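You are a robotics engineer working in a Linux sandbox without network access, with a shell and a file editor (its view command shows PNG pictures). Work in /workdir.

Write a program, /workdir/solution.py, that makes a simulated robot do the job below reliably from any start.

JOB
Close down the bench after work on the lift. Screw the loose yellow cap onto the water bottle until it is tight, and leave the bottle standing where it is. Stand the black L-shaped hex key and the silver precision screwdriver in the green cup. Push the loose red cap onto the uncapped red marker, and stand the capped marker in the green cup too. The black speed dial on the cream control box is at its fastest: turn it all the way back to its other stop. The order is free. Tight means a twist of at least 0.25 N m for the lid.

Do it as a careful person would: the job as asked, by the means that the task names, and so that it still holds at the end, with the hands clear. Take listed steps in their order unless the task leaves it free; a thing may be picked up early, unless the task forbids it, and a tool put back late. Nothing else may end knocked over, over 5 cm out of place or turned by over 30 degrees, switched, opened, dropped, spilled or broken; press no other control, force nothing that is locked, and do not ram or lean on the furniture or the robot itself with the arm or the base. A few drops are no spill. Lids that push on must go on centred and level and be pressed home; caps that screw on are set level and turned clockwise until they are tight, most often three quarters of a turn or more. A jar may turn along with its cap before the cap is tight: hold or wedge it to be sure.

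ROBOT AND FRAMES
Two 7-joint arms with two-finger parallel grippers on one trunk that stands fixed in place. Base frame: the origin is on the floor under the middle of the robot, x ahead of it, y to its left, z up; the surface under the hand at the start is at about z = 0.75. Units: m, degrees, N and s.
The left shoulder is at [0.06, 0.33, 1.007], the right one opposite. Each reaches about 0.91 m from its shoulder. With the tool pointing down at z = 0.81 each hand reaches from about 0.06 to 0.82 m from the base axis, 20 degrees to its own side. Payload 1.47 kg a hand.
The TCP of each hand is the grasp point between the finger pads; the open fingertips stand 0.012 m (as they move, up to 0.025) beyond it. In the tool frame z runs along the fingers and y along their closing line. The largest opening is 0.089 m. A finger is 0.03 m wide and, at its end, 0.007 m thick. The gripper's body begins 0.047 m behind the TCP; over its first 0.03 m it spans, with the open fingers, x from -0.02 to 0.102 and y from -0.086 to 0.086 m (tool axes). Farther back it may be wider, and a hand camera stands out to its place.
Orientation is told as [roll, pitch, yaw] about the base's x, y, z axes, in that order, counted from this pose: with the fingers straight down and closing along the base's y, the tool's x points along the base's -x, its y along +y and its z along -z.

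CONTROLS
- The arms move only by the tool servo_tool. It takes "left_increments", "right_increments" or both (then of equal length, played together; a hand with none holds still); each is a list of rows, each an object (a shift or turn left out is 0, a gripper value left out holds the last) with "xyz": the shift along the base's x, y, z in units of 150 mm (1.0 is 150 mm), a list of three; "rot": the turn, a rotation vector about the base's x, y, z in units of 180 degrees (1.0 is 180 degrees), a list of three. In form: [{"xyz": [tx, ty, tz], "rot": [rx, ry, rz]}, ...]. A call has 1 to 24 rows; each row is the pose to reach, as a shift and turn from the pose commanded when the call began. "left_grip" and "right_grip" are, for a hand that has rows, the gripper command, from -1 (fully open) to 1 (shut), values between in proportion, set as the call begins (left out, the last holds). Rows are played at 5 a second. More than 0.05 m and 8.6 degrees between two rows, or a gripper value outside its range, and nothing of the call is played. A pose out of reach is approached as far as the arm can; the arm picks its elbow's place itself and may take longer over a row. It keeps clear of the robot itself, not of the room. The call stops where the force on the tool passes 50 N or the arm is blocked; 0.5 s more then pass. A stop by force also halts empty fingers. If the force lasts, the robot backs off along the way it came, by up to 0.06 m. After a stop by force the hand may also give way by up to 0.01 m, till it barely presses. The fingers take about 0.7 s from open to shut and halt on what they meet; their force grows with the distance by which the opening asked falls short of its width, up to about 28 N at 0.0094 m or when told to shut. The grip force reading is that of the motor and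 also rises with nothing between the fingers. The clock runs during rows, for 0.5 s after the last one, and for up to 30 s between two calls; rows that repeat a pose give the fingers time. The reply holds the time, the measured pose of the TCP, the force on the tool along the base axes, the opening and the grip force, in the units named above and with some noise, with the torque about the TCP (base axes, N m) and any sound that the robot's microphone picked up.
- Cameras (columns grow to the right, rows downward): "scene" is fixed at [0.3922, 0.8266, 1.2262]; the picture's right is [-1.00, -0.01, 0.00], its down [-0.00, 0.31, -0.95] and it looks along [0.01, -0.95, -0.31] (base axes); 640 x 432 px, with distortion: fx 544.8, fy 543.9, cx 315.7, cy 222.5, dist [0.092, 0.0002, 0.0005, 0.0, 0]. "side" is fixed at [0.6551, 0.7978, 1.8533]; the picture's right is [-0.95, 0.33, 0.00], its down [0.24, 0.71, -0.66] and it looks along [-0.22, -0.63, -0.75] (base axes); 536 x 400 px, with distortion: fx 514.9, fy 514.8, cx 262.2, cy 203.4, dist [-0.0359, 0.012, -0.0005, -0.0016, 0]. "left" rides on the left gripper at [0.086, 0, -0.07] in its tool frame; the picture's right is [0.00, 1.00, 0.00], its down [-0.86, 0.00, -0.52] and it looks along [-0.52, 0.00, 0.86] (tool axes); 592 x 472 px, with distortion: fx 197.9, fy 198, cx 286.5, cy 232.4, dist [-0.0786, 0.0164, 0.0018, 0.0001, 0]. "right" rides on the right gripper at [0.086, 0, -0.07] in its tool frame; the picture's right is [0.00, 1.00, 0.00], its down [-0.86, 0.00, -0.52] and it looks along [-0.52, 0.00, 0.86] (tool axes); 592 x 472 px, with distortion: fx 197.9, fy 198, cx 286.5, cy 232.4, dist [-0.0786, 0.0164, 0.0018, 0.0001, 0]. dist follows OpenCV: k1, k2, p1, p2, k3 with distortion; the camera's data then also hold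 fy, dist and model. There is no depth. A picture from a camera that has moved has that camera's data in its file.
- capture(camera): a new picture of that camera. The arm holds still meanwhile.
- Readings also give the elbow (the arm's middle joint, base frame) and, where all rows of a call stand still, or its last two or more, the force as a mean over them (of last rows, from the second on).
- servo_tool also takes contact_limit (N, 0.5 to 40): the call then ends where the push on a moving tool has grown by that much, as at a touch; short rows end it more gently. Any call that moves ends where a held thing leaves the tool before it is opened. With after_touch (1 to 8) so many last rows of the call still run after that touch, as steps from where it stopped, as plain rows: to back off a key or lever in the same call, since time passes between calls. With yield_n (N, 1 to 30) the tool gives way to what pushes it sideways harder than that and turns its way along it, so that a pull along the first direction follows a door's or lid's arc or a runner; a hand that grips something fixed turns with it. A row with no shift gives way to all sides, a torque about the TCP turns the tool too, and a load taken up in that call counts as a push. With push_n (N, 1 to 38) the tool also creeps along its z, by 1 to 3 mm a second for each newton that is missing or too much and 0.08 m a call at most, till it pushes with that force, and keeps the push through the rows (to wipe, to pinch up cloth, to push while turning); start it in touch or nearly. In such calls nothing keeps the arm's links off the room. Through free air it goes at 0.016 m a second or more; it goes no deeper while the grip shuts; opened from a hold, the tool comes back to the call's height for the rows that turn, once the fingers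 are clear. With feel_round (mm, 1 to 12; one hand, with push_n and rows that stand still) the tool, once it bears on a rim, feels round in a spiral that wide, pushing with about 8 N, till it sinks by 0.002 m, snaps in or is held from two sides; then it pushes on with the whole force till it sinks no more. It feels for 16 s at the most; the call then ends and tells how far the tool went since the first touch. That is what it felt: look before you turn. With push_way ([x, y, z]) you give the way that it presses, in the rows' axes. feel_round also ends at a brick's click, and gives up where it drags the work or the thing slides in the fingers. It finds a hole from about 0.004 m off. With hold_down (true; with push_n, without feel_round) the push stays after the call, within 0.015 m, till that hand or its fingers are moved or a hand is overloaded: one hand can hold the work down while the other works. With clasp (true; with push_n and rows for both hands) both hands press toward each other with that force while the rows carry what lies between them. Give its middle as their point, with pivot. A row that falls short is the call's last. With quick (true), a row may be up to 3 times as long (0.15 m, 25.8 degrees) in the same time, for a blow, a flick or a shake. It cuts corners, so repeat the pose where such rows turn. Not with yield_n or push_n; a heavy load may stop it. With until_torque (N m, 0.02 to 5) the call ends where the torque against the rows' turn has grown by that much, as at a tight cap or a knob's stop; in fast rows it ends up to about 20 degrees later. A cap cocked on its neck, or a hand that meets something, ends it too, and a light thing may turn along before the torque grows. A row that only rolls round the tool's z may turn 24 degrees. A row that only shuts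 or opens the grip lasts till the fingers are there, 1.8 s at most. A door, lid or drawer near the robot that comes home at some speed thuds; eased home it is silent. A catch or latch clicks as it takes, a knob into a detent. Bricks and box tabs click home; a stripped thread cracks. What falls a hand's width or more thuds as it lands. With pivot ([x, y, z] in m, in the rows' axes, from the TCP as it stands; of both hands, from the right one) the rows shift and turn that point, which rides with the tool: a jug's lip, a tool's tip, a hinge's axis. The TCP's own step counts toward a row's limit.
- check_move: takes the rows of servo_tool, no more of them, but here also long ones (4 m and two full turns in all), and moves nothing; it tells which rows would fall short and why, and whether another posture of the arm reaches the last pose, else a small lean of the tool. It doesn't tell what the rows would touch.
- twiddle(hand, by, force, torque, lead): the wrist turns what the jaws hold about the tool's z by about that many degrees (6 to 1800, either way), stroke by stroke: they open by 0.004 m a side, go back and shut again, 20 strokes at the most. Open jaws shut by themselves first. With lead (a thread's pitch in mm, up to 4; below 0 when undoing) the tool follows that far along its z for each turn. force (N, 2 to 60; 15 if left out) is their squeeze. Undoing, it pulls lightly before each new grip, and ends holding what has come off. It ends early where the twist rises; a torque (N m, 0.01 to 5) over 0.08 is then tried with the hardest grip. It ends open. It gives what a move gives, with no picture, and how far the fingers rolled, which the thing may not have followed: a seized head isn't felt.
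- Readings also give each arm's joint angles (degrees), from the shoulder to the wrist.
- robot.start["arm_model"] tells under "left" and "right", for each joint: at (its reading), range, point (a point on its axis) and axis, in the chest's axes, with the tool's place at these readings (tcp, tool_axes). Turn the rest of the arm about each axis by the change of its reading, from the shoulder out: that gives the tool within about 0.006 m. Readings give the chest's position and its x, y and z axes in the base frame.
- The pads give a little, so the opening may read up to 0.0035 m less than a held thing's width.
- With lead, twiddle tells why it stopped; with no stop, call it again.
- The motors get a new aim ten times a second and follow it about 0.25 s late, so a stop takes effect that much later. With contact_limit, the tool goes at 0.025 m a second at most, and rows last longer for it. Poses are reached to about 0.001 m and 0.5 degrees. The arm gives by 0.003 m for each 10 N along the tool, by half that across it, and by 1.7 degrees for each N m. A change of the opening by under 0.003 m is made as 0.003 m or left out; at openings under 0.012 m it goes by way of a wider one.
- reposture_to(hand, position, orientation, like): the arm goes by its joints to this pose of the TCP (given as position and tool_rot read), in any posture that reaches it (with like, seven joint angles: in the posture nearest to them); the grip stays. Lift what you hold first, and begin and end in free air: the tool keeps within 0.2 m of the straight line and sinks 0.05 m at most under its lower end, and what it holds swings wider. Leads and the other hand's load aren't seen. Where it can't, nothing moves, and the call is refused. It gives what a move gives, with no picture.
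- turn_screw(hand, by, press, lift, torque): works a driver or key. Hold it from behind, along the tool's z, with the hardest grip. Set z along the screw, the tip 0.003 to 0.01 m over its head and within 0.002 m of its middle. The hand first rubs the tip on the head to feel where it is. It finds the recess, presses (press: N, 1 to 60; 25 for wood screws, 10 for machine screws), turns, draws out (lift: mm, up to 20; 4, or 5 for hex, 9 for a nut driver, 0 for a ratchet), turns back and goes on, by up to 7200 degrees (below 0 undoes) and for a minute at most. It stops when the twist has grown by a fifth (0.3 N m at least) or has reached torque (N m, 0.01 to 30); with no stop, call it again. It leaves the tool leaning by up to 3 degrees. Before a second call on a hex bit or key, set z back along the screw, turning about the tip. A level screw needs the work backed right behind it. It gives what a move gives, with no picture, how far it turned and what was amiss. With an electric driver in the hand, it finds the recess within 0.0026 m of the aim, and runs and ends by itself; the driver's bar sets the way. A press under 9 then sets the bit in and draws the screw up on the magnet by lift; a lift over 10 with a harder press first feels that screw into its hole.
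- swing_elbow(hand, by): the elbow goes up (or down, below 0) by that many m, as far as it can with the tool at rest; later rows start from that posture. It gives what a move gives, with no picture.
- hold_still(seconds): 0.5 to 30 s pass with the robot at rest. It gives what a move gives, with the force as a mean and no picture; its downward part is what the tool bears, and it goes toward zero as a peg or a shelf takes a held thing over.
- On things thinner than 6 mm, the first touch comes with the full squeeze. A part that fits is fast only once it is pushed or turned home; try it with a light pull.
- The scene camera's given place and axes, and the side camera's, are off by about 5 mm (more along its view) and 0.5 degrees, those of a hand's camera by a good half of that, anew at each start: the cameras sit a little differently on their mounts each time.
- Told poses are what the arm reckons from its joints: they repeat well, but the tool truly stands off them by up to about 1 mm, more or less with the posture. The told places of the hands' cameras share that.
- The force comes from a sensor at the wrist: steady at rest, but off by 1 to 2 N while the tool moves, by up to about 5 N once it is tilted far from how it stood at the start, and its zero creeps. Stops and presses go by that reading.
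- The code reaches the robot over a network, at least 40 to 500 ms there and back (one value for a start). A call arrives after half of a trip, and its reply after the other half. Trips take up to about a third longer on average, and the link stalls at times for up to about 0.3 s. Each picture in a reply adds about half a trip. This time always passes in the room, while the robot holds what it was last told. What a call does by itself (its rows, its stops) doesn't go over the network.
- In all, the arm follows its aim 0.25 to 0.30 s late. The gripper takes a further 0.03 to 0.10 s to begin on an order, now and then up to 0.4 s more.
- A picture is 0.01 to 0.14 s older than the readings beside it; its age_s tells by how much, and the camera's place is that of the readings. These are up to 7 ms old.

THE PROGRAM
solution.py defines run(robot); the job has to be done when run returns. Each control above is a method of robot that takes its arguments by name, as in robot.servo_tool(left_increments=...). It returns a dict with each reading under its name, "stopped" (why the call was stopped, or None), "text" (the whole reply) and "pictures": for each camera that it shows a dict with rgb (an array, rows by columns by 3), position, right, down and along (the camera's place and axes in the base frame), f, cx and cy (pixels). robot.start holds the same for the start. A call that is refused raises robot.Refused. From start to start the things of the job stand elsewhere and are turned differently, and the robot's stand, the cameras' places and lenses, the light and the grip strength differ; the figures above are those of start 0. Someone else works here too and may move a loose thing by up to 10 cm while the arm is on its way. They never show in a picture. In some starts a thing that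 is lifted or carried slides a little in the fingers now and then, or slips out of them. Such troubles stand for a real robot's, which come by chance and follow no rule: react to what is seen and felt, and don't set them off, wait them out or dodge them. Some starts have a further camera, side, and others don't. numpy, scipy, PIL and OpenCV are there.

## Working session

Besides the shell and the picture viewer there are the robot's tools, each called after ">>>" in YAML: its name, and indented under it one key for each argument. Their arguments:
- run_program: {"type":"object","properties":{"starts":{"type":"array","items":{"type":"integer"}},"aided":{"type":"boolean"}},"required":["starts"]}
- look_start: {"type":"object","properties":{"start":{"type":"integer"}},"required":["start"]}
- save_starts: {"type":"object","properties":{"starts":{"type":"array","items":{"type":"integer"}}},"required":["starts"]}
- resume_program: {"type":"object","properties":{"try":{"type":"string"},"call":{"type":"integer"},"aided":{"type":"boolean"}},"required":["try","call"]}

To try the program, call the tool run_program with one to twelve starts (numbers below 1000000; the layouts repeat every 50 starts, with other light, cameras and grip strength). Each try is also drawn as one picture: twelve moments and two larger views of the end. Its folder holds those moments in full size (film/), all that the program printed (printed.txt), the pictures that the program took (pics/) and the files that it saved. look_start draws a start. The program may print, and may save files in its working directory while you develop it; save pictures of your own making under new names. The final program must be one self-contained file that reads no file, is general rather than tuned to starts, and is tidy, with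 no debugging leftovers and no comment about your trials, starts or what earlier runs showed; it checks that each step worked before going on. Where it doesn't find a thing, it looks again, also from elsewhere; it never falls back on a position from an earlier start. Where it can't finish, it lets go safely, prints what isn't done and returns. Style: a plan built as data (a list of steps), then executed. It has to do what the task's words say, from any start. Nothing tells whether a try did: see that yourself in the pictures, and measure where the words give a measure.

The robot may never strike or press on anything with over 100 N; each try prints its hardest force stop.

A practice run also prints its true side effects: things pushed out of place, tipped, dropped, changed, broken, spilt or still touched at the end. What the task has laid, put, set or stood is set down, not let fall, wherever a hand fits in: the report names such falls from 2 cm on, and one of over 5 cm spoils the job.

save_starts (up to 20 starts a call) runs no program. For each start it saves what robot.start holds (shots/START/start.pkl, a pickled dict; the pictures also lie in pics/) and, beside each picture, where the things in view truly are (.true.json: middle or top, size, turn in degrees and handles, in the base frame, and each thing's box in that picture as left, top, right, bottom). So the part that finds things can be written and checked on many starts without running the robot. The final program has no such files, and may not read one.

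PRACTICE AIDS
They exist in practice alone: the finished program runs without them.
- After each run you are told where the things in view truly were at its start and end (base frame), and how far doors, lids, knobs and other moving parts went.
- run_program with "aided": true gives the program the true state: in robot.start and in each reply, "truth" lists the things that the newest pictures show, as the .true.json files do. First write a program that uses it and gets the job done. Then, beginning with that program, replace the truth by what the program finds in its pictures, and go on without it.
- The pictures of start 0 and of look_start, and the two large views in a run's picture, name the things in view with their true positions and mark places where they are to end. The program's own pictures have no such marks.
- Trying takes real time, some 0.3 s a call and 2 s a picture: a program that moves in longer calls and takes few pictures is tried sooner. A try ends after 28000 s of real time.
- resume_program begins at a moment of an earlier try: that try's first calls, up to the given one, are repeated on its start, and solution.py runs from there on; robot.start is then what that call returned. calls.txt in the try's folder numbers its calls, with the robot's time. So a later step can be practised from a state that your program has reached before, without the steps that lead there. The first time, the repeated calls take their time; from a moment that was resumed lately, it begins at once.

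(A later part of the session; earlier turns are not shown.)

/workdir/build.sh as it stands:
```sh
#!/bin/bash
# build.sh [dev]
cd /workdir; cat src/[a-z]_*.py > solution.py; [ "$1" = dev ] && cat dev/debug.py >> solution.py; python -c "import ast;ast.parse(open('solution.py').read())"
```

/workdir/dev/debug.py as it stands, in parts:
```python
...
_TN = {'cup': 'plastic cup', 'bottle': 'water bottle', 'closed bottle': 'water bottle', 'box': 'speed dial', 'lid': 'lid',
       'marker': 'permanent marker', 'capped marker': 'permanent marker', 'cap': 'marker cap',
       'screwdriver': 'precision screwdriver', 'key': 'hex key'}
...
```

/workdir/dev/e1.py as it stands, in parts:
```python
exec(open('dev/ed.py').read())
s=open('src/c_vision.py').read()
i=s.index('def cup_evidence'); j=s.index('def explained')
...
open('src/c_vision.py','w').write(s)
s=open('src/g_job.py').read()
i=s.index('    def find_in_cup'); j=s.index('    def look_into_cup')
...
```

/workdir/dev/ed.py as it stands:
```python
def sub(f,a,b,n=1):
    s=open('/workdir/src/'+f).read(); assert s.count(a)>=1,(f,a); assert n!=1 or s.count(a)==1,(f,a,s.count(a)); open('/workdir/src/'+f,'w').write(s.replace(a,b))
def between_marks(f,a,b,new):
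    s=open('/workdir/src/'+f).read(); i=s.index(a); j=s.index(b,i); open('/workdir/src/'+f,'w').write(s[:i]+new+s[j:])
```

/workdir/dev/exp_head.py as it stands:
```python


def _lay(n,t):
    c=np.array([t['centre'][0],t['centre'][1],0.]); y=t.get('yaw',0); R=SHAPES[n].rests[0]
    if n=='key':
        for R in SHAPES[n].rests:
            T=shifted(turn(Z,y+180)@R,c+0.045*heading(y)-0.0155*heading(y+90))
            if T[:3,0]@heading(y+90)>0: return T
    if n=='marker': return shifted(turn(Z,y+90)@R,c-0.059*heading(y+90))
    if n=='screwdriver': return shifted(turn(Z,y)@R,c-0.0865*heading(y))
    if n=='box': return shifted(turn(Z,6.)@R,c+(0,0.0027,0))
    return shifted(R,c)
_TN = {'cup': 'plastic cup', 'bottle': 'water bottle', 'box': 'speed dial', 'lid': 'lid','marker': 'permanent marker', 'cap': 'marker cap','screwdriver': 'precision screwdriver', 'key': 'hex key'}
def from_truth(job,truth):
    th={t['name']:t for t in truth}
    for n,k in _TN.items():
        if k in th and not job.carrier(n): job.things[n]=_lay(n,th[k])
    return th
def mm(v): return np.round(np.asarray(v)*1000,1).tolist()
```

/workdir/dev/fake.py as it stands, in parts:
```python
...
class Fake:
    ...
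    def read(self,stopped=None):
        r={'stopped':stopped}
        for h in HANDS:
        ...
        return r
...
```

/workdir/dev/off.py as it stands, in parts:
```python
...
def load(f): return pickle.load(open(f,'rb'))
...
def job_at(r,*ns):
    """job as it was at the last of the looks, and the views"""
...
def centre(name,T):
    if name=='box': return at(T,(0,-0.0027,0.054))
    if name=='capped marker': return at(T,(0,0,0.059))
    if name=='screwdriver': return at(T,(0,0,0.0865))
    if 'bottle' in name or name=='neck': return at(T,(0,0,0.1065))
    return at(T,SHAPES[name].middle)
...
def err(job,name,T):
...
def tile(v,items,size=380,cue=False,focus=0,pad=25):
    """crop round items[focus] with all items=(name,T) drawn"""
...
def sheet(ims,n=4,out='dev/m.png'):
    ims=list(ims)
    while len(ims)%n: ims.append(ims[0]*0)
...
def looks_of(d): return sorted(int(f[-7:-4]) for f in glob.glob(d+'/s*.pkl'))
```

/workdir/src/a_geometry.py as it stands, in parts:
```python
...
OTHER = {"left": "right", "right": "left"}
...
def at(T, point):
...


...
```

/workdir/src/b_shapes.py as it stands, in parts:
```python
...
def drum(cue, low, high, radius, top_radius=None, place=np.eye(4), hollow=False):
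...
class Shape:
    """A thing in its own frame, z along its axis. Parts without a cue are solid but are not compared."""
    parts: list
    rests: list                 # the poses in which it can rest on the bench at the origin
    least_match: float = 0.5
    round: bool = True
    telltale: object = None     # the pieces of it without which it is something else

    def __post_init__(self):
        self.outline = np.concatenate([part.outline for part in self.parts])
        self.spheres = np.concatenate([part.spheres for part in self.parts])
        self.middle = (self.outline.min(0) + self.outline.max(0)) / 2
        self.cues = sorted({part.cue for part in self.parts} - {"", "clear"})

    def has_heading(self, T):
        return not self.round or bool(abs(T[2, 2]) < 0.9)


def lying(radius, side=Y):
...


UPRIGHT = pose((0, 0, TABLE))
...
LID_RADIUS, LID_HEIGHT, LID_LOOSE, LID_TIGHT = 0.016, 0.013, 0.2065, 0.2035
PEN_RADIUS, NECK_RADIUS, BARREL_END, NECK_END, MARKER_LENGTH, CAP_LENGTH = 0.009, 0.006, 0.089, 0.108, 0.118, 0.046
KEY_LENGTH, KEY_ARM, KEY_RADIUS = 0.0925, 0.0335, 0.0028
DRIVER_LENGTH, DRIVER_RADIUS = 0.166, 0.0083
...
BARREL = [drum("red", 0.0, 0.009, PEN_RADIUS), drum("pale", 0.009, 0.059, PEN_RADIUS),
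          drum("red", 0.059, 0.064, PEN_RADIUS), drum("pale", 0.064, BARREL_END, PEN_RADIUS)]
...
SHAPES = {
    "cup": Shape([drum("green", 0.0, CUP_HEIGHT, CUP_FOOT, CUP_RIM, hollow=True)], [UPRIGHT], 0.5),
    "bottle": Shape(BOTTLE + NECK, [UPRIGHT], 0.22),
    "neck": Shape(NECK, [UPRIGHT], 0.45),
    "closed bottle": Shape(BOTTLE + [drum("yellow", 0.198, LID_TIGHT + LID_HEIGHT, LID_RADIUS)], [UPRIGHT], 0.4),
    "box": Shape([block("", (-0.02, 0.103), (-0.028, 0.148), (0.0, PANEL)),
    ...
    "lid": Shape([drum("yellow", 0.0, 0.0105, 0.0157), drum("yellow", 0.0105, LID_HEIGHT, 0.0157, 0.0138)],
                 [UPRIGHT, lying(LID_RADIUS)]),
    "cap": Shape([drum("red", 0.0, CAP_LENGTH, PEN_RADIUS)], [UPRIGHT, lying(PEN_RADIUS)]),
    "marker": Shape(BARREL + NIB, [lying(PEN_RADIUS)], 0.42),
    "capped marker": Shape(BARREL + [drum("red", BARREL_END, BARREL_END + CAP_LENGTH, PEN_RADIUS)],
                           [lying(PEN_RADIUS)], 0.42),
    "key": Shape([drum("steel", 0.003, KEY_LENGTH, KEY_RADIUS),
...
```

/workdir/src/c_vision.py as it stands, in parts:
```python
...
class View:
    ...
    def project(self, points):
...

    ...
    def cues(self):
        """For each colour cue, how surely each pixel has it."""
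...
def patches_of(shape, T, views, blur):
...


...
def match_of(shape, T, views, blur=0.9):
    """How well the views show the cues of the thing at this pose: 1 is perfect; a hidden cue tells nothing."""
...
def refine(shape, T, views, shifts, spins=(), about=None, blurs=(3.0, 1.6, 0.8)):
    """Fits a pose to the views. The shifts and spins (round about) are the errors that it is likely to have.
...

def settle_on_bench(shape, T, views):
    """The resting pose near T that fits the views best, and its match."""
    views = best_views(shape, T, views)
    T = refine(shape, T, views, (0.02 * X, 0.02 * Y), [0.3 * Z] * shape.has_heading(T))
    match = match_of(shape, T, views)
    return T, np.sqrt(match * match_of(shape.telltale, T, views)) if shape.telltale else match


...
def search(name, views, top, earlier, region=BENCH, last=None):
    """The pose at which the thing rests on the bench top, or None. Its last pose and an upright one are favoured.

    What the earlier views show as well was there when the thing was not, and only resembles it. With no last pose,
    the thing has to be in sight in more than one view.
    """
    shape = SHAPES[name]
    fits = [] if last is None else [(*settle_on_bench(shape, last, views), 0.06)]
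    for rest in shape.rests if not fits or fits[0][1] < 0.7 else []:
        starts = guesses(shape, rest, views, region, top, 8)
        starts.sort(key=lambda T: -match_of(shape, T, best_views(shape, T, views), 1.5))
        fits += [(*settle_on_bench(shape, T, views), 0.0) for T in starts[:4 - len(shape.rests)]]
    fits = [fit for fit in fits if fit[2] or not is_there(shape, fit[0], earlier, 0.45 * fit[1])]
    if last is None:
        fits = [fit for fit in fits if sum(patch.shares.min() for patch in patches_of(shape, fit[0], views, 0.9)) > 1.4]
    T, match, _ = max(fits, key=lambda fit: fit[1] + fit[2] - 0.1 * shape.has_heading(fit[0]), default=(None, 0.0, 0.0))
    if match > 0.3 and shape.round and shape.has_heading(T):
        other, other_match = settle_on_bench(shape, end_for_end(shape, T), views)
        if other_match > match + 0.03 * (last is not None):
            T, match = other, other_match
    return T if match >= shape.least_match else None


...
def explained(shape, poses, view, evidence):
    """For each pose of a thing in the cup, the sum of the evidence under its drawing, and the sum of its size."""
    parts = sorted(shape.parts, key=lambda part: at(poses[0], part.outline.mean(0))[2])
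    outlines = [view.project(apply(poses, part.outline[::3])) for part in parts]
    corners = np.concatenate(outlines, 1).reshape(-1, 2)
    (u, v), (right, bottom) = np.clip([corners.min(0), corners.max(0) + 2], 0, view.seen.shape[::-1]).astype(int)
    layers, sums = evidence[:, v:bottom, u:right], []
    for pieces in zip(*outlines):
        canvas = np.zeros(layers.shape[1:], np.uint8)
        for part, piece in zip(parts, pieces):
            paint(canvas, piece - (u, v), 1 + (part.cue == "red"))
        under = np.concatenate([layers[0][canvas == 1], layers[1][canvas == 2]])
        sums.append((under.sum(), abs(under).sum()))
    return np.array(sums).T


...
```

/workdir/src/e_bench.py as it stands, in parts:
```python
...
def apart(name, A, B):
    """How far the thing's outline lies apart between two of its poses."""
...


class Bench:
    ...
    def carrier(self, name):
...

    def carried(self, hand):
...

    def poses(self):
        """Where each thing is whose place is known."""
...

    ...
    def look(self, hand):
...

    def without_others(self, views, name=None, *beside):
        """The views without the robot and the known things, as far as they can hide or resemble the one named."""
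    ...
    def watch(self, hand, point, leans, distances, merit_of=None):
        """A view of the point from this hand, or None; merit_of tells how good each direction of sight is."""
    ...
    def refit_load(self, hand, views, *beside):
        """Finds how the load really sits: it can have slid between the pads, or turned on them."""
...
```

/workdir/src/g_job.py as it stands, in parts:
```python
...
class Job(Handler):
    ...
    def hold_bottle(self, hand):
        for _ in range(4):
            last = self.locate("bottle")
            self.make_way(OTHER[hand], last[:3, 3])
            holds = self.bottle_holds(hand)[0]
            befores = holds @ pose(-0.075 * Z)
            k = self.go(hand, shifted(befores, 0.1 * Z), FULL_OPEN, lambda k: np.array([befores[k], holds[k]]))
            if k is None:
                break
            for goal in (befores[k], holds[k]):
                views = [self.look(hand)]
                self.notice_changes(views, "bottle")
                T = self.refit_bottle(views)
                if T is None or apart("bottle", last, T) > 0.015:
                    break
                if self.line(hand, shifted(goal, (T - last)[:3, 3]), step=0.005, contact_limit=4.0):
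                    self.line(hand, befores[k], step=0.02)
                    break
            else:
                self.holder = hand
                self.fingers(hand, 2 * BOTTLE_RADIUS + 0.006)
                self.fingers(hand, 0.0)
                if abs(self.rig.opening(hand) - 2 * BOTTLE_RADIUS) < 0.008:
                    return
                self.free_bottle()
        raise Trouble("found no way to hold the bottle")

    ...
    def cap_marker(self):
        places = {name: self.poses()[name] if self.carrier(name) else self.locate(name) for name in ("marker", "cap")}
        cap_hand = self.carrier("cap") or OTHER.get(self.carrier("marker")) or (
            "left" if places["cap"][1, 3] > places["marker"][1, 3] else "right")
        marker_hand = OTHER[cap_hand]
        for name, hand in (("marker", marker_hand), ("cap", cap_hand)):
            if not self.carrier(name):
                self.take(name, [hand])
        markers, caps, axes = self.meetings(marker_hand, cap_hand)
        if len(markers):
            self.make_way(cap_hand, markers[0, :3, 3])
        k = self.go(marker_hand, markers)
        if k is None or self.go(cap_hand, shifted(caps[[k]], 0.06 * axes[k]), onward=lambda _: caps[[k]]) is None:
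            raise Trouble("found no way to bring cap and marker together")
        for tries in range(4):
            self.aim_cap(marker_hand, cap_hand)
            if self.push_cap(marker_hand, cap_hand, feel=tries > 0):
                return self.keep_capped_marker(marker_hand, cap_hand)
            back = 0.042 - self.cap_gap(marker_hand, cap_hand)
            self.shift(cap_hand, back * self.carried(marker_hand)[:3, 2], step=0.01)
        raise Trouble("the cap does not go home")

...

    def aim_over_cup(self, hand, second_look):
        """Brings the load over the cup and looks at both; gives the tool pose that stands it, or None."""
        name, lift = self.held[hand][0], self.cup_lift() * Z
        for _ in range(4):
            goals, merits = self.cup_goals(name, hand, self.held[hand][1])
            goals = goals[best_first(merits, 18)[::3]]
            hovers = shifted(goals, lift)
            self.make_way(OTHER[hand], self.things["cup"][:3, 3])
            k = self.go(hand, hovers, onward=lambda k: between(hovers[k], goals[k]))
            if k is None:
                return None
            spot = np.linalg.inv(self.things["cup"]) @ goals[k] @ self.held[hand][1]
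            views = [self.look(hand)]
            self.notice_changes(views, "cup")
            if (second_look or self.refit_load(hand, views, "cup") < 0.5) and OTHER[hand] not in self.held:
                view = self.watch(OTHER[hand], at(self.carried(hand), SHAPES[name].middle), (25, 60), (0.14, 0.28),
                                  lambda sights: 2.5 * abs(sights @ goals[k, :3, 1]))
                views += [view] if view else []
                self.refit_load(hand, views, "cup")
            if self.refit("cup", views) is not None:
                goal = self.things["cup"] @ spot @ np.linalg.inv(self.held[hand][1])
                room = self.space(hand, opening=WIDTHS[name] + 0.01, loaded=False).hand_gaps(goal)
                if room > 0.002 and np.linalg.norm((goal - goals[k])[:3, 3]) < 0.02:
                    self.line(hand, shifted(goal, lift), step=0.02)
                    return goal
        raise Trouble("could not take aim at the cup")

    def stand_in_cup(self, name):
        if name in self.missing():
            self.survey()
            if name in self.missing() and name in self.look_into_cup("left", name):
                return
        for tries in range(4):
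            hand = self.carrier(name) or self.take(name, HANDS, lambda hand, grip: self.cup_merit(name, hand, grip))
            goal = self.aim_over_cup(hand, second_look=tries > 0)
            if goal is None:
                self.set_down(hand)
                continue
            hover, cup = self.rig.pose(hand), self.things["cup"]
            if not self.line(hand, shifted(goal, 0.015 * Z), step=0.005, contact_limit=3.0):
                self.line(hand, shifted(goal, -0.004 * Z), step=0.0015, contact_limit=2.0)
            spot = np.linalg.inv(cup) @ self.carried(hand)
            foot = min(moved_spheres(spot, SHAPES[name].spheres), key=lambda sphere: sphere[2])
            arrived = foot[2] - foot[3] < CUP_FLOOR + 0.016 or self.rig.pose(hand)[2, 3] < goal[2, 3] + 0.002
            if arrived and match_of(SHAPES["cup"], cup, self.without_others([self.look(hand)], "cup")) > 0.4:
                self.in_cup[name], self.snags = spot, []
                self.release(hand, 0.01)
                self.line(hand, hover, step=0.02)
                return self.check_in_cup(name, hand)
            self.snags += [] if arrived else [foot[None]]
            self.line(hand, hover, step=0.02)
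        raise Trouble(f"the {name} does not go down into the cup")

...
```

View /workdir/dev/m.png

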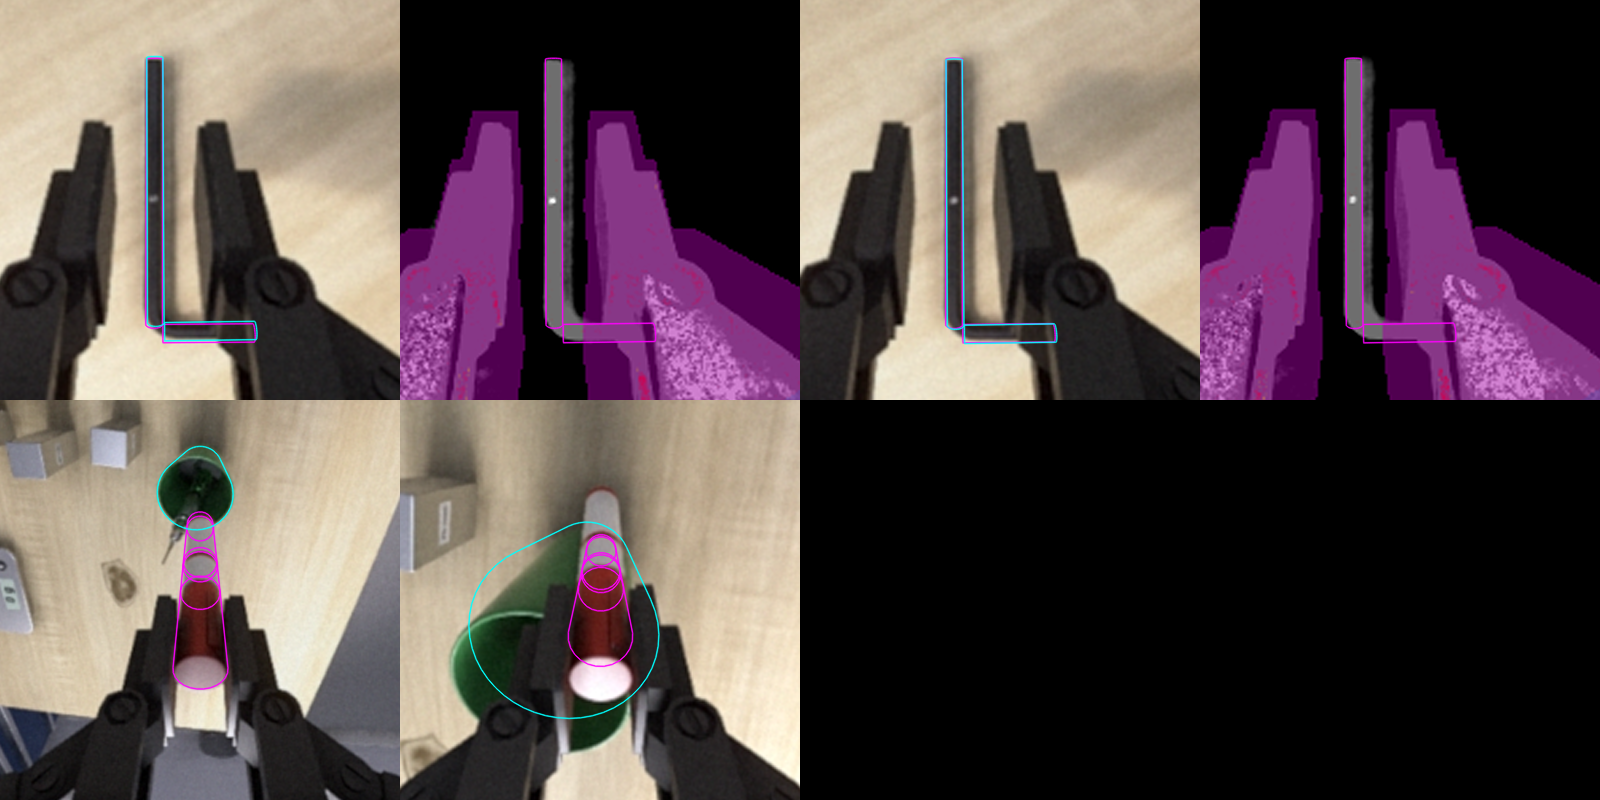

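```bash
cd /workdir && cat > dev/t9.py <<'EOF'
exec(open('dev/off.py').read())
for d in sorted(glob.glob('runs/*')):
    r=d[5:]
    if r[:3]<'026' or not glob.glob(d+'/s900.pkl') or r[:3]=='028': continue
    ns=[n for n in looks_of(d) if n not in (0,900)]; out='%-12s'%r
    for l in open(d+'/log.txt'):
        w=l.split()
        if len(w)>3 and w[2]=='check_in_cup':
            n=max(k for k in ns if k<=int(w[0])); job,vs=job_at(r,n); cup=job.things['cup']; vs=job.without_others(vs,'cup')
            T=refine(SHAPES['cup'],cup,vs,(0.01*X,0.01*Y),[0.1*X,0.1*Y])
            out+=' %s %.2f/%.0fmm/%.0fd'%(w[3][:3],match_of(SHAPES['cup'],cup,vs),1e3*apart('cup',cup,T),np.degrees(np.arccos(T[2,2])))
    print(out,flush=True)
EOF
python dev/t9.py; grep -h "load \(key\|screw\|capped\)" runs/02[679]*/log.txt | awk '{ $1=$2=""; print }' | sed 's/at \[[^]]*\]//; s/grip.*//; s/load //' | sort | awk '{printf "%s|", $0} END{print ""}' | sed 's/match//g; s/err//g; s/tilt[^|]*//g; s/dyaw[^|]*//g; s/, /,/g; s/  */ /g; s/capped marker/M/g; s/screwdriver/S/g; s/key/K/g' | fold -w 220
```

```text
026_start1   key 0.97/1mm/1d scr 0.95/3mm/1d cap 0.81/10mm/6d
026_start11  key 0.94/4mm/0d scr 0.97/1mm/1d cap 0.81/6mm/2d
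026_start13  key 0.95/1mm/1d scr 0.92/10mm/6d cap 0.82/3mm/2d
026_start6   key 0.97/2mm/1d scr 0.94/6mm/5d cap 0.98/2mm/1d
026_start7   key 0.98/1mm/0d scr 0.96/2mm/1d cap 0.86/6mm/4d
026_start8   key 0.96/4mm/3d scr 0.97/5mm/4d cap 0.83/3mm/1d
027_start10  key 0.88/3mm/2d scr 0.96/2mm/1d cap 0.88/4mm/2d
027_start12  key 0.95/2mm/1d scr 0.95/5mm/3d cap 0.83/2mm/1d
027_start14  key 0.97/2mm/1d scr 0.95/8mm/5d cap 0.80/4mm/2d
027_start15  key 0.97/3mm/2d cap 0.86/17mm/10d scr 0.95/5mm/1d
027_start16  key 0.90/2mm/0d scr 0.98/2mm/1d cap 0.75/2mm/1d
027_start17  key 0.92/2mm/0d scr 0.87/6mm/0d cap 0.94/1mm/1d
027_start18  key 0.94/1mm/0d scr 0.94/6mm/2d cap 0.82/3mm/1d
027_start19  key 0.93/1mm/1d scr 0.95/3mm/2d cap 0.78/8mm/3d
027_start20  key 0.93/2mm/1d scr 0.94/2mm/0d cap 0.80/3mm/3d
027_start21  key 0.97/2mm/2d scr 0.92/5mm/0d cap 0.69/9mm/1d
029_start22  key 0.97/1mm/0d scr 0.95/3mm/1d cap 0.81/2mm/2d
029_start23  cap 0.87/1mm/1d
029_start24  key 0.93/2mm/2d cap 0.86/1mm/1d
029_start25  key 0.96/2mm/1d scr 0.93/2mm/0d cap 0.83/5mm/3d
029_start26  key 0.98/2mm/1d scr 0.97/1mm/0d cap 0.88/3mm/2d
029_start27  key 0.95/2mm/1d scr 0.91/3mm/0d cap 0.81/8mm/7d
029_start28  key 0.99/1mm/1d scr 0.90/3mm/2d cap 0.48/27mm/11d cap 0.94/1mm/1d
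029_start29  key 0.98/1mm/1d scr 0.92/9mm/2d cap 0.84/6mm/4d
 M 0.47 [0.8,0.1,0.7] | M 0.50 [-0.6,0.8,-0.1] | M 0.50 [0.5,0.8,1.2] | M 0.55 [0.3,-1.5,2.0] | M 0.56 [-1.6,2.4,-3.6] | M 0.58 [-0.1,1.0,-0.3] | M 0.60 [-0.0,4.7,-4.7] | M 0.60 [0.2,0.1,-0.3] | M 0.60 [0.3,0.3,0.2] | M 
0.61 [-0.5,0.7,-2.9] | M 0.62 [-0.0,14.8,-3.8] | M 0.62 [-0.5,1.5,-0.7] | M 0.62 [-0.8,1.4,-3.1] | M 0.63 [1.2,1.0,0.4] | M 0.63 [1.4,0.2,1.2] | M 0.65 [-1.2,-0.2,-3.0] | M 0.65 [-3.3,1.8,-1.5] | M 0.67 [-2.5,-0.3,-4.6] 
| M 0.67 [0.3,-0.1,1.0] | M 0.68 [0.1,-0.8,0.2] | M 0.69 [0.3,0.6,0.8] | M 0.70 [-0.3,-0.4,-0.9] | M 0.72 [0.5,-1.3,0.9] | M 0.73 [0.6,0.7,0.9] | M 0.73 [0.7,-0.0,-0.2] | M 0.75 [-0.1,-1.6,0.8] | M 0.76 [1.3,0.2,-1.3] | 
M 0.80 [0.9,1.5,-2.2] | M 0.82 [2.2,0.6,-2.0] | M 0.85 [0.5,0.7,0.2] | M 0.88 [-0.2,-0.6,0.1] | M 0.89 [-0.4,-0.4,0.2] | K 0.33 [0.2,1.4,1.2] | K 0.33 [0.8,-0.2,0.4] | K 0.63 [1.3,0.1,0.5] | K 0.66 [-1.3,-0.9,4.6] | K 0.
70 [0.3,-0.3,-1.0] | K 0.72 [-1.0,-1.6,0.6] | K 0.76 [0.4,0.4,-0.7] | K 0.78 [0.8,0.6,2.6] | K 0.79 [0.5,-0.2,0.5] | K 0.80 [1.7,-0.1,-1.8] | K 0.81 [-0.1,0.9,0.3] | K 0.81 [0.6,-0.2,-0.5] | K 0.83 [-0.2,-0.2,0.0] | K 0.
84 [0.1,-1.2,-1.1] | K 0.84 [1.8,-2.7,-2.8] | K 0.85 [-0.3,0.8,-0.1] | K 0.86 [-0.0,-0.1,0.3] | K 0.86 [-0.0,1.6,-1.1] | K 0.86 [-1.0,-0.3,1.9] | K 0.87 [-0.5,-0.1,0.0] | K 0.87 [-0.6,1.4,-1.0] | K 0.89 [-0.4,1.3,-1.3] |
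 K 0.92 [1.6,-0.2,0.4] | K 0.93 [0.1,0.4,0.5] | K 0.94 [-0.2,-0.3,0.0] | S 0.35 [-0.1,-0.4,1.2] | S 0.35 [-1.2,1.0,3.3] | S 0.35 [0.1,-0.7,2.3] | S 0.35 [0.2,-0.4,1.8] | S 0.40 [-0.1,-0.4,2.6] | S 0.41 [-1.3,1.8,2.1] | S
 0.44 [3.6,0.3,3.8] | S 0.45 [-6.2,6.7,-1.1] | S 0.47 [0.4,0.1,1.8] | S 0.48 [-0.3,-0.6,2.0] | S 0.48 [2.4,-0.2,3.9] | S 0.51 [-0.4,-0.1,1.9] | S 0.54 [-2.4,-1.1,7.1] | S 0.57 [-1.0,0.5,3.9] | S 0.57 [0.3,0.4,3.0] | S 0.
58 [-0.7,0.7,4.6] | S 0.60 [-1.8,-3.5,-0.4] | S 0.60 [0.8,-1.7,2.3] | S 0.62 [2.8,4.3,-0.9] | S 0.64 [-0.6,0.2,4.3] | S 0.64 [-0.8,2.5,6.2] | S 0.66 [-0.4,0.8,3.6] | S 0.67 [-0.9,1.0,3.6] | S 0.68 [1.6,1.9,-1.9] | S 0.69
 [-0.2,0.3,2.2] | S 0.71 [0.2,0.4,3.0] | S 0.72 [-0.8,2.2,1.0] | S 0.73 [0.4,1.1,2.3] | S 0.73 [2.5,-2.0,0.9] | S 0.76 [-1.2,0.8,3.0] | S 0.82 [0.1,0.8,3.0] | S 0.85 [-0.9,1.0,1.3] |
```

```bash
cd /workdir && cat > dev/t6.py <<'EOF'
exec(open('dev/off.py').read())
ims=[]
for d in sorted(glob.glob('runs/*')):
    r=d[5:]
    if r[:3]<'027' or not glob.glob(d+'/s900.pkl') or r[:3]=='028': continue
    ns=[n for n in looks_of(d) if n not in (0,900)]
    for l in open(d+'/log.txt'):
        if 'load capped marker' in l:
            n=int(l.split()[0])
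            if n not in ns: continue
            job,vs=job_at(r,n); P=job.poses(); T=P['capped marker']; v=vs[0]
            p=v.project(at(T,(0,0,0.135))).astype(int)
            try: print(r,n,v.rgb[p[1],p[0]],round(float(v.cues()['red'][p[1],p[0]]),2),l.split('match')[1][:5])
            except: pass
            ims+=[tile(v,[('capped marker',T)],250),tile(v,[('capped marker',T)],250,cue=True)]
            break
sheet(ims[:36],6)
EOF
python dev/t6.py
```

```text
027_start10 185 [76. 70. 73.] 0.04  0.67
027_start12 206 [60. 30. 32.] 0.9  0.76
027_start14 217 [93. 33. 28.] 1.0  0.65
027_start15 509 [71. 56. 56.] 0.21  0.62
027_start16 194 [62. 28. 29.] 1.0  0.72
027_start17 194 [108.  50.  47.] 1.0  0.73
027_start18 192 [119.  86.  90.] 0.48  0.62
027_start19 208 [60. 35. 37.] 0.65  0.58
027_start20 184 [64. 31. 33.] 0.94  0.69
027_start21 232 [109.  61.  62.] 0.72  0.50
029_start22 337 [63. 34. 37.] 0.8  0.82
029_start23 434 [193. 168. 174.] 0.14  0.56
029_start24 180 [45. 24. 26.] 0.75  0.73
029_start25 268 [90. 73. 71.] 0.16  0.65
029_start26 229 [62. 20. 20.] 1.0  0.89
029_start27 187 [94. 43. 44.] 1.0  0.55
029_start28 307 [162. 140. 145.] 0.01  0.62
029_start29 185 [62. 29. 29.] 0.89  0.63
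```

View /workdir/dev/m.png

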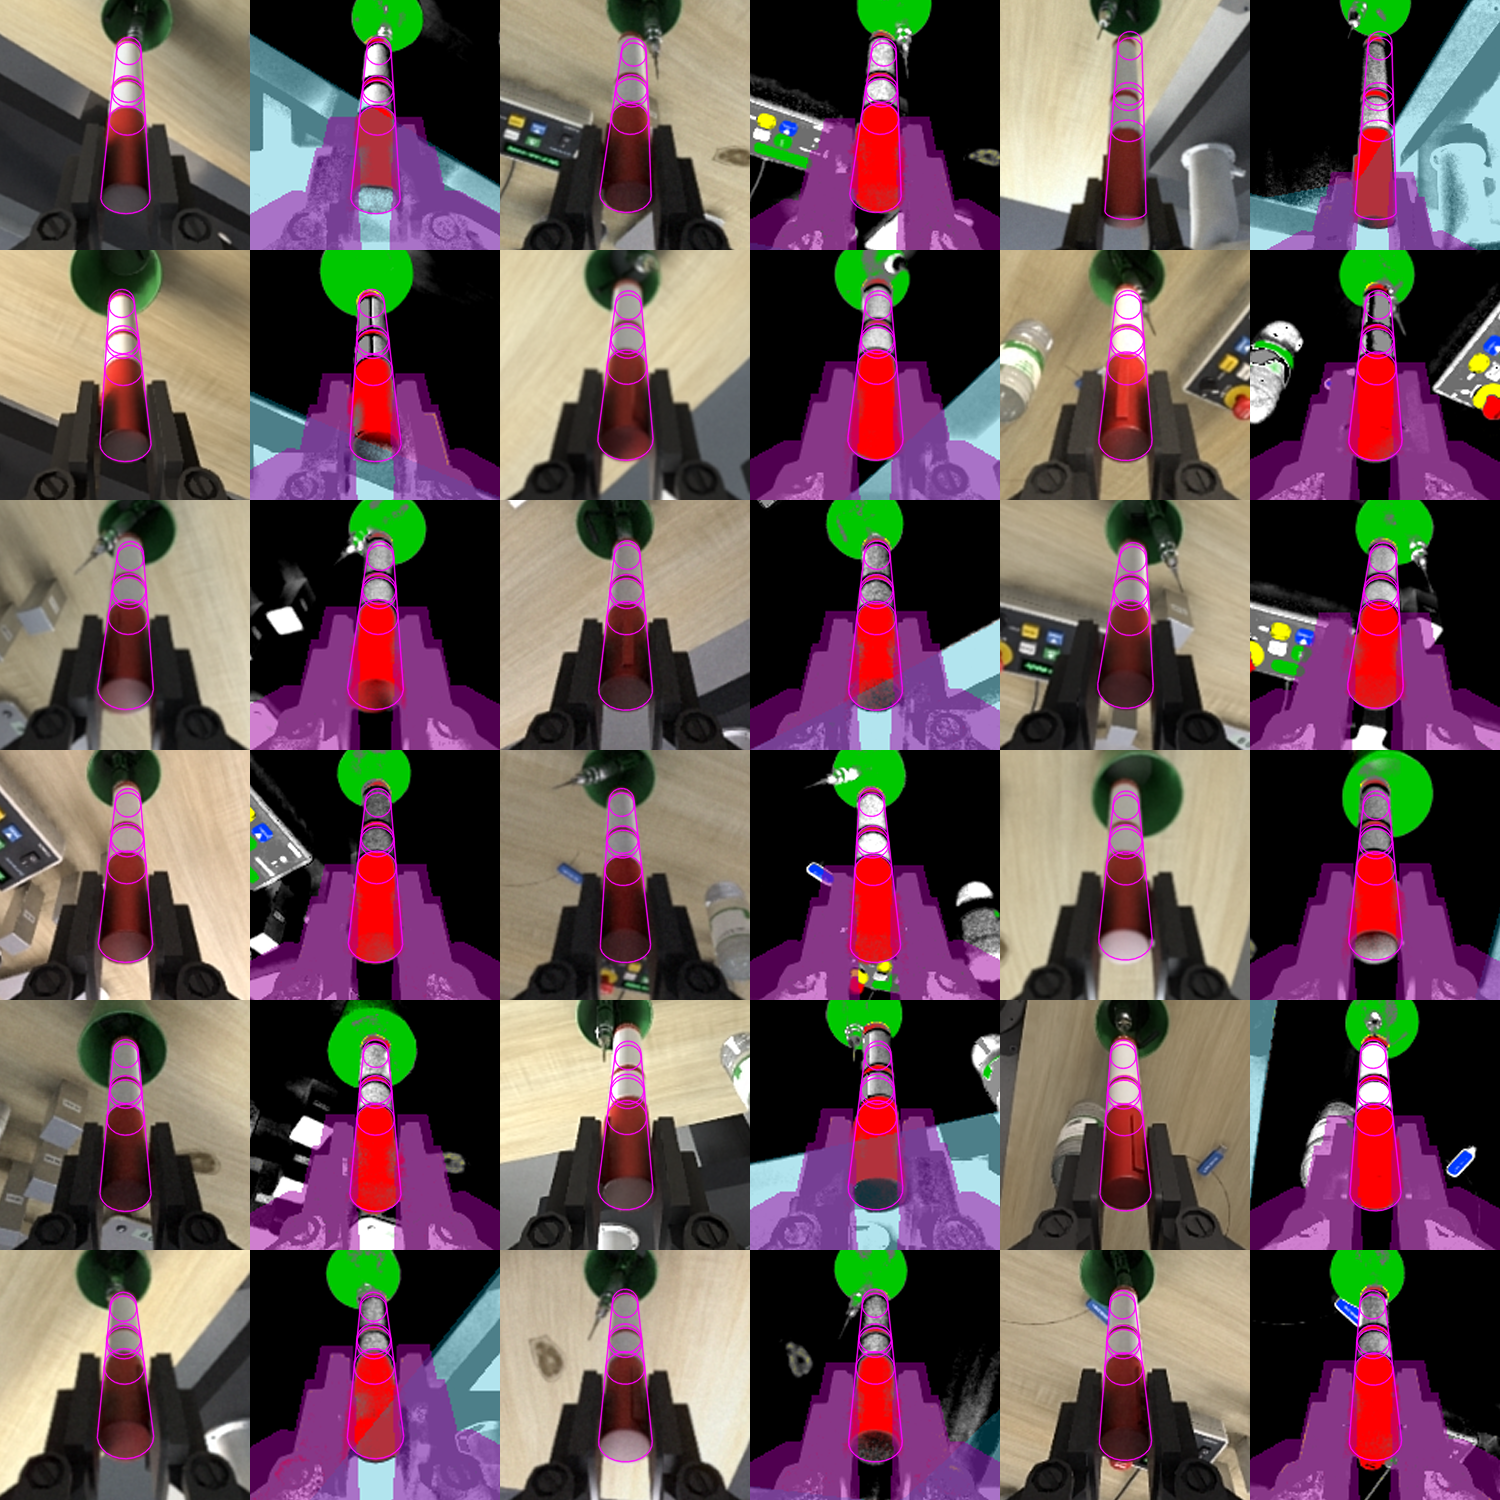

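```bash
cd /workdir && cat > /tmp/p.py <<'EOF'
exec(open('dev/ed.py').read())
sub('b_shapes.py','''    "capped marker": Shape(BARREL + [drum("red", BARREL_END, BARREL_END + CAP_LENGTH, PEN_RADIUS)],
                           [lying(PEN_RADIUS)], 0.42),''','''    "capped marker": Shape(BARREL + [drum("red", BARREL_END, CAP_END, PEN_RADIUS),
                                     drum("clear", CAP_END - 0.0005, CAP_END, PEN_RADIUS)], [lying(PEN_RADIUS)], 0.42),''')
sub('b_shapes.py','''KEY_LENGTH, KEY_ARM, KEY_RADIUS =''','''CAP_END = BARREL_END + CAP_LENGTH
KEY_LENGTH, KEY_ARM, KEY_RADIUS =''')
sub('b_shapes.py','''    """A thing in its own frame, z along its axis. Parts without a cue are solid but are not compared."""''',
'''    """A thing in its own frame, z along its axis.

    Parts without a cue are solid but are not compared; where a clear or glossy part is, the picture tells nothing.
    """''')
sub('b_shapes.py','''    round: bool = True
''','''    least_first_match: float = 0.0      # where it was not known to be
    round: bool = True
''')
sub('b_shapes.py','''                 [UPRIGHT, lying(LID_RADIUS)]),''','''                 [UPRIGHT, lying(LID_RADIUS)], least_first_match=0.72),''')
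sub('c_vision.py','''    return T if match >= shape.least_match else None''','''    return T if match >= max(shape.least_match, shape.least_first_match * (last is None)) else None''')
sub('c_vision.py','''    parts = sorted(shape.parts, key=lambda part: at(poses[0], part.outline.mean(0))[2])''',
'''    parts = sorted((part for part in shape.parts if part.cue != "clear"),
                   key=lambda part: at(poses[0], part.outline.mean(0))[2])''')
sub('c_vision.py','''def settle_on_bench(shape, T, views):
    """The resting pose near T that fits the views best, and its match."""''','''def settle_on_bench(shape, T, views, known=False):
    """The resting pose near T that fits the views best, and its match. A known thing may have its telltale hidden."""''')
sub('c_vision.py','''    return T, np.sqrt(match * match_of(shape.telltale, T, views)) if shape.telltale else match''',
'''    if shape.telltale and (not known or any(patch.share > 0.3 for patch in patches_of(shape.telltale, T, views, 0.9))):
        match = np.sqrt(match * match_of(shape.telltale, T, views))
    return T, match''')
sub('c_vision.py','''[(*settle_on_bench(shape, last, views), 0.06)]''','''[(*settle_on_bench(shape, last, views, known=True), 0.06)]''')
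sub('g_job.py','''    def aim_over_cup(self, hand, second_look):
        """Brings the load over the cup and looks at both; gives the tool pose that stands it, or None."""''','''    def aim_over_cup(self, hand):
        """Brings the load over the cup and looks at both, from the side too; gives the pose that stands it, or None."""''')
sub('g_job.py','''            if (second_look or self.refit_load(hand, views, "cup") < 0.5) and OTHER[hand] not in self.held:
                view = self.watch(OTHER[hand], at(self.carried(hand), SHAPES[name].middle), (25, 60), (0.14, 0.28),
                                  lambda sights: 2.5 * abs(sights @ goals[k, :3, 1]))
                views += [view] if view else []
                self.refit_load(hand, views, "cup")
''','''            if OTHER[hand] not in self.held:
                view = self.watch(OTHER[hand], at(self.carried(hand), SHAPES[name].middle), (25, 60), (0.14, 0.28),
                                  lambda sights: 2.5 * abs(sights @ goals[k, :3, 1]))
                views += [view] if view else []
            self.refit_load(hand, views, "cup")
''')
sub('g_job.py','''        for tries in range(4):
            hand = self.carrier(name) or''','''        for _ in range(4):
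            hand = self.carrier(name) or''')
sub('g_job.py','''self.aim_over_cup(hand, second_look=tries > 0)''','''self.aim_over_cup(hand)''')
sub('g_job.py','''self.without_others([self.look(hand)], "cup")) > 0.4:''','''self.without_others([self.look(hand)], "cup")) > 0.62:''')
EOF
python /tmp/p.py; ./build.sh dev; python - <<'EOF'
exec(open('dev/off.py').read())
for d in sorted(glob.glob('runs/*')):
    r=d[5:]
    if r[:3]<'026' or not glob.glob(d+'/s900.pkl') or r[:3]=='028': continue
    ns=[n for n in looks_of(d) if n not in (0,900)]; prev=None; out=''
    for l in open(d+'/log.txt'):
        w=l.split()
        if len(w)>3 and w[2]=='load' and w[3] in('capped','screwdriver','key'):
            n=int(w[0]); name='capped marker' if w[3]=='capped' else w[3]
            if n not in ns: continue
            job,vs=job_at(r,n); h=job.carrier(name); side=load(f'{d}/s%03d.pkl'%n)['stance'][0]!=h
            if side: job,vs=job_at(r,prev,n)
            elif name!='capped marker': prev=n; continue
            m=job.refit_load(h,vs,'cup'); T=job.carried(h); t=job.truth[_TN[name]]
            out+=' | %s%s %.2f %s'%(name[:3],'+side'*side,m,err(job,name,T))+(' t%.0f/%d'%(np.degrees(np.arccos(abs(T[2,2]))),t['tilt']) if name[0]=='c' else ''); prev=n
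    print(r,out.replace(', ',','))
EOF
```

```text
026_start1  | cap 0.73 [-0.3,-0.4,0.2] t8/9
026_start11  | cap 0.75 [-0.1,-1.6,1.4] t8/9
026_start13  | scr+side 0.48 [3.0,0.1,2.6] | cap 0.60 [1.1,1.2,3.1] t11/13
026_start6  | scr+side 0.57 [-1.0,0.5,4.0] | cap 0.47 [0.7,0.5,0.7] t7/5 | cap+side 0.49 [0.4,0.9,1.1] t7/5
026_start7  | cap 0.82 [0.9,1.3,-0.5] t8/9
026_start8  | scr+side 0.48 [-0.3,-0.6,2.0] | cap 0.62 [-0.0,3.3,-0.9] t6/2
027_start10  | scr+side 0.52 [-0.3,-0.1,1.8] | cap 0.74 [-1.4,-0.3,-0.8] t7/7
027_start12  | cap 0.76 [1.0,0.1,-0.4] t5/3
027_start14  | key+side 0.63 [1.3,0.1,0.5] | cap 0.66 [-1.3,-0.4,-1.7] t6/7
027_start15  | cap 0.67 [-0.3,1.2,0.2] t6/6 | scr+side 0.82 [0.1,0.8,3.0]
027_start16  | scr+side 0.58 [0.3,0.4,3.0] | cap 0.71 [0.4,-1.3,1.6] t9/10 | cap+side 0.17 [-0.3,-0.8,0.2] t4/5
027_start17  | cap 0.73 [0.5,0.8,1.4] t3/2
027_start18  | cap 0.64 [-0.8,1.2,0.4] t4/4
027_start19  | cap 0.61 [0.2,0.8,1.1] t5/3 | cap+side 0.29 [0.7,-0.7,0.0] t5/5 | cap+side 0.13 [1.0,-0.3,0.5] t5/6 | cap+side 0.45 [0.5,0.2,-0.1] t5/5 | cap 0.88 [-0.2,-0.5,0.6] t5/5
027_start20  | cap 0.69 [0.1,0.5,1.4] t4/3
027_start21  | scr+side 0.32 [-0.6,2.6,1.0] | cap 0.51 [-0.7,0.5,-0.0] t4/2
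029_start22  | key+side 0.81 [-0.1,0.9,0.3] | scr+side 0.66 [-1.0,1.3,3.4] | cap 0.83 [2.1,0.5,-1.5] t6/6
029_start23  | cap 0.59 [-1.2,1.7,-0.2] t6/7
029_start24  | cap 0.73 [0.6,-0.1,0.4] t4/4
029_start25  | cap 0.68 [-2.4,1.8,1.0] t8/3
029_start26  | scr+side 0.64 [-0.6,0.2,4.3] | cap 0.89 [-0.5,-0.5,1.6] t8/9 | cap+side 0.24 [0.0,-1.0,0.4] t7/6
029_start27  | scr+side 0.58 [-0.7,0.8,4.2] | cap 0.53 [0.3,-1.6,2.0] t5/3
029_start28  | cap 0.55 [1.0,-0.3,-1.1] t5/4 | cap 0.86 [0.4,0.7,1.3] t9/9
029_start29  | cap 0.62 [1.1,0.2,1.8] t5/3
```

```bash
cd /workdir && sed -i 's/wrap(Job,.aim_over_cup.,None,lambda s,r,h,\*a/wrap(Job,"aim_over_cup",None,lambda s,r,h,*a/' dev/fake.py; (timeout 560 python dev/fake.py "[23,24,25,26,27,1]" > dev/f1.txt 2>&1 & timeout 560 python dev/fake.py "[28,29,9,11,13,6]" > dev/f2.txt 2>&1; wait); cut -c1-220 dev/f1.txt dev/f2.txt | tail -40
```

```text
23 28s 144c 1404r 1j lid:r0/40 hold:l-112 + dial:l25,16 dial:r35,14 key:r34/14 SLID key:l52/12 cup:l27/11 scre:r28/38 cup:r54/7 mark:r11/38 cap:l0/16 cup:l6/15
24 23s 129c 1281r 1j lid:r0/40 hold:l-142 + dial:l21,6 dial:r34,0 key:r36/35 cup:r36/8 scre:r49/31 cup:r33/13 mark:r9/38 cap:l0/27 cup:l8/13
25 34s 141c 1385r 3j lid:r0/40 hold:l-103 + dial:l24,8 dial:r45,19 key:l46/19 cup:l29/9 scre:l37/36 cup:l47/12 mark:l1/14 RELAY mark:r11/38 cap:l0/40 cup:l7/13
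26 37s 130c 1326r 3j lid:r0/40 hold:l-129 + dial:l21,6 dial:r34,0 key:r37/24 cup:r40/8 scre:l39/35 cup:l46/11 mark:r41/13 cap:l0/27 cup:l6/14
27 31s 129c 1327r 1j lid:r0/40 hold:l-142 + dial:l17,0 dial:r22,0 key:r50/30 cup:r24/9 scre:r39/35 cup:r44/12 mark:r7/15 cap:l8/27 cup:l5/15
1 28s 149c 1456r 2j lid:r0/40 hold:l-127 + dial:l31,21 dial:r39,0 key:l0/35 SLID key:r44/32 cup:r26/10 scre:l24/38 cup:l59/5 mark:r9/38 cap:l0/40 cup:l8/14
28 31s 144c 1425r 2j lid:r0/40 hold:l23 + dial:r30,15 key:l37/34 SLID key:l45/26 cup:l32/9 scre:l41/34 cup:l41/12 mark:r8/16 cap:l0/40 cup:l4/14
29 22s 128c 1316r 1j lid:r0/40 hold:l-127 + dial:l21,6 dial:r34,0 key:l38/16 cup:l35/6 scre:l24/20 cup:l56/6 mark:r10/38 cap:l0/40 cup:l4/14
9 34s 147c 1363r 5j lid:r0/33 hold:l-97 + dial:l17,0 dial:r17,0 key:l5/19 SLID key:l47/31 cup:l33/9 scre:r49/17 cup:r32/9 mark:r4/37 cap:l1/21 cup:l4/14
11 31s 144c 1363r 4j lid:r0/40 hold:l-107 + dial:l23,8 dial:r27,0 key:r19/37 SLID key:l49/26 cup:l29/8 scre:r44/33 cup:r39/12 mark:r6/14 cap:l9/8 cup:l8/15
13 25s 141c 1352r 2j lid:r0/40 hold:l-133 + dial:l23,8 dial:r27,0 key:l0/35 SLID key:l47/31 cup:l29/9 scre:r18/17 cup:r62/5 mark:r7/21 cap:l0/29 cup:l6/14
6 28s 148c 1487r 1j lid:r0/33 hold:l-101 + dial:l23,8 dial:r27,0 key:l0/35 SLID key:l44/32 cup:l29/10 scre:r36/36 cup:r47/12 mark:r6/31 cap:l0/40 cup:l6/13
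```

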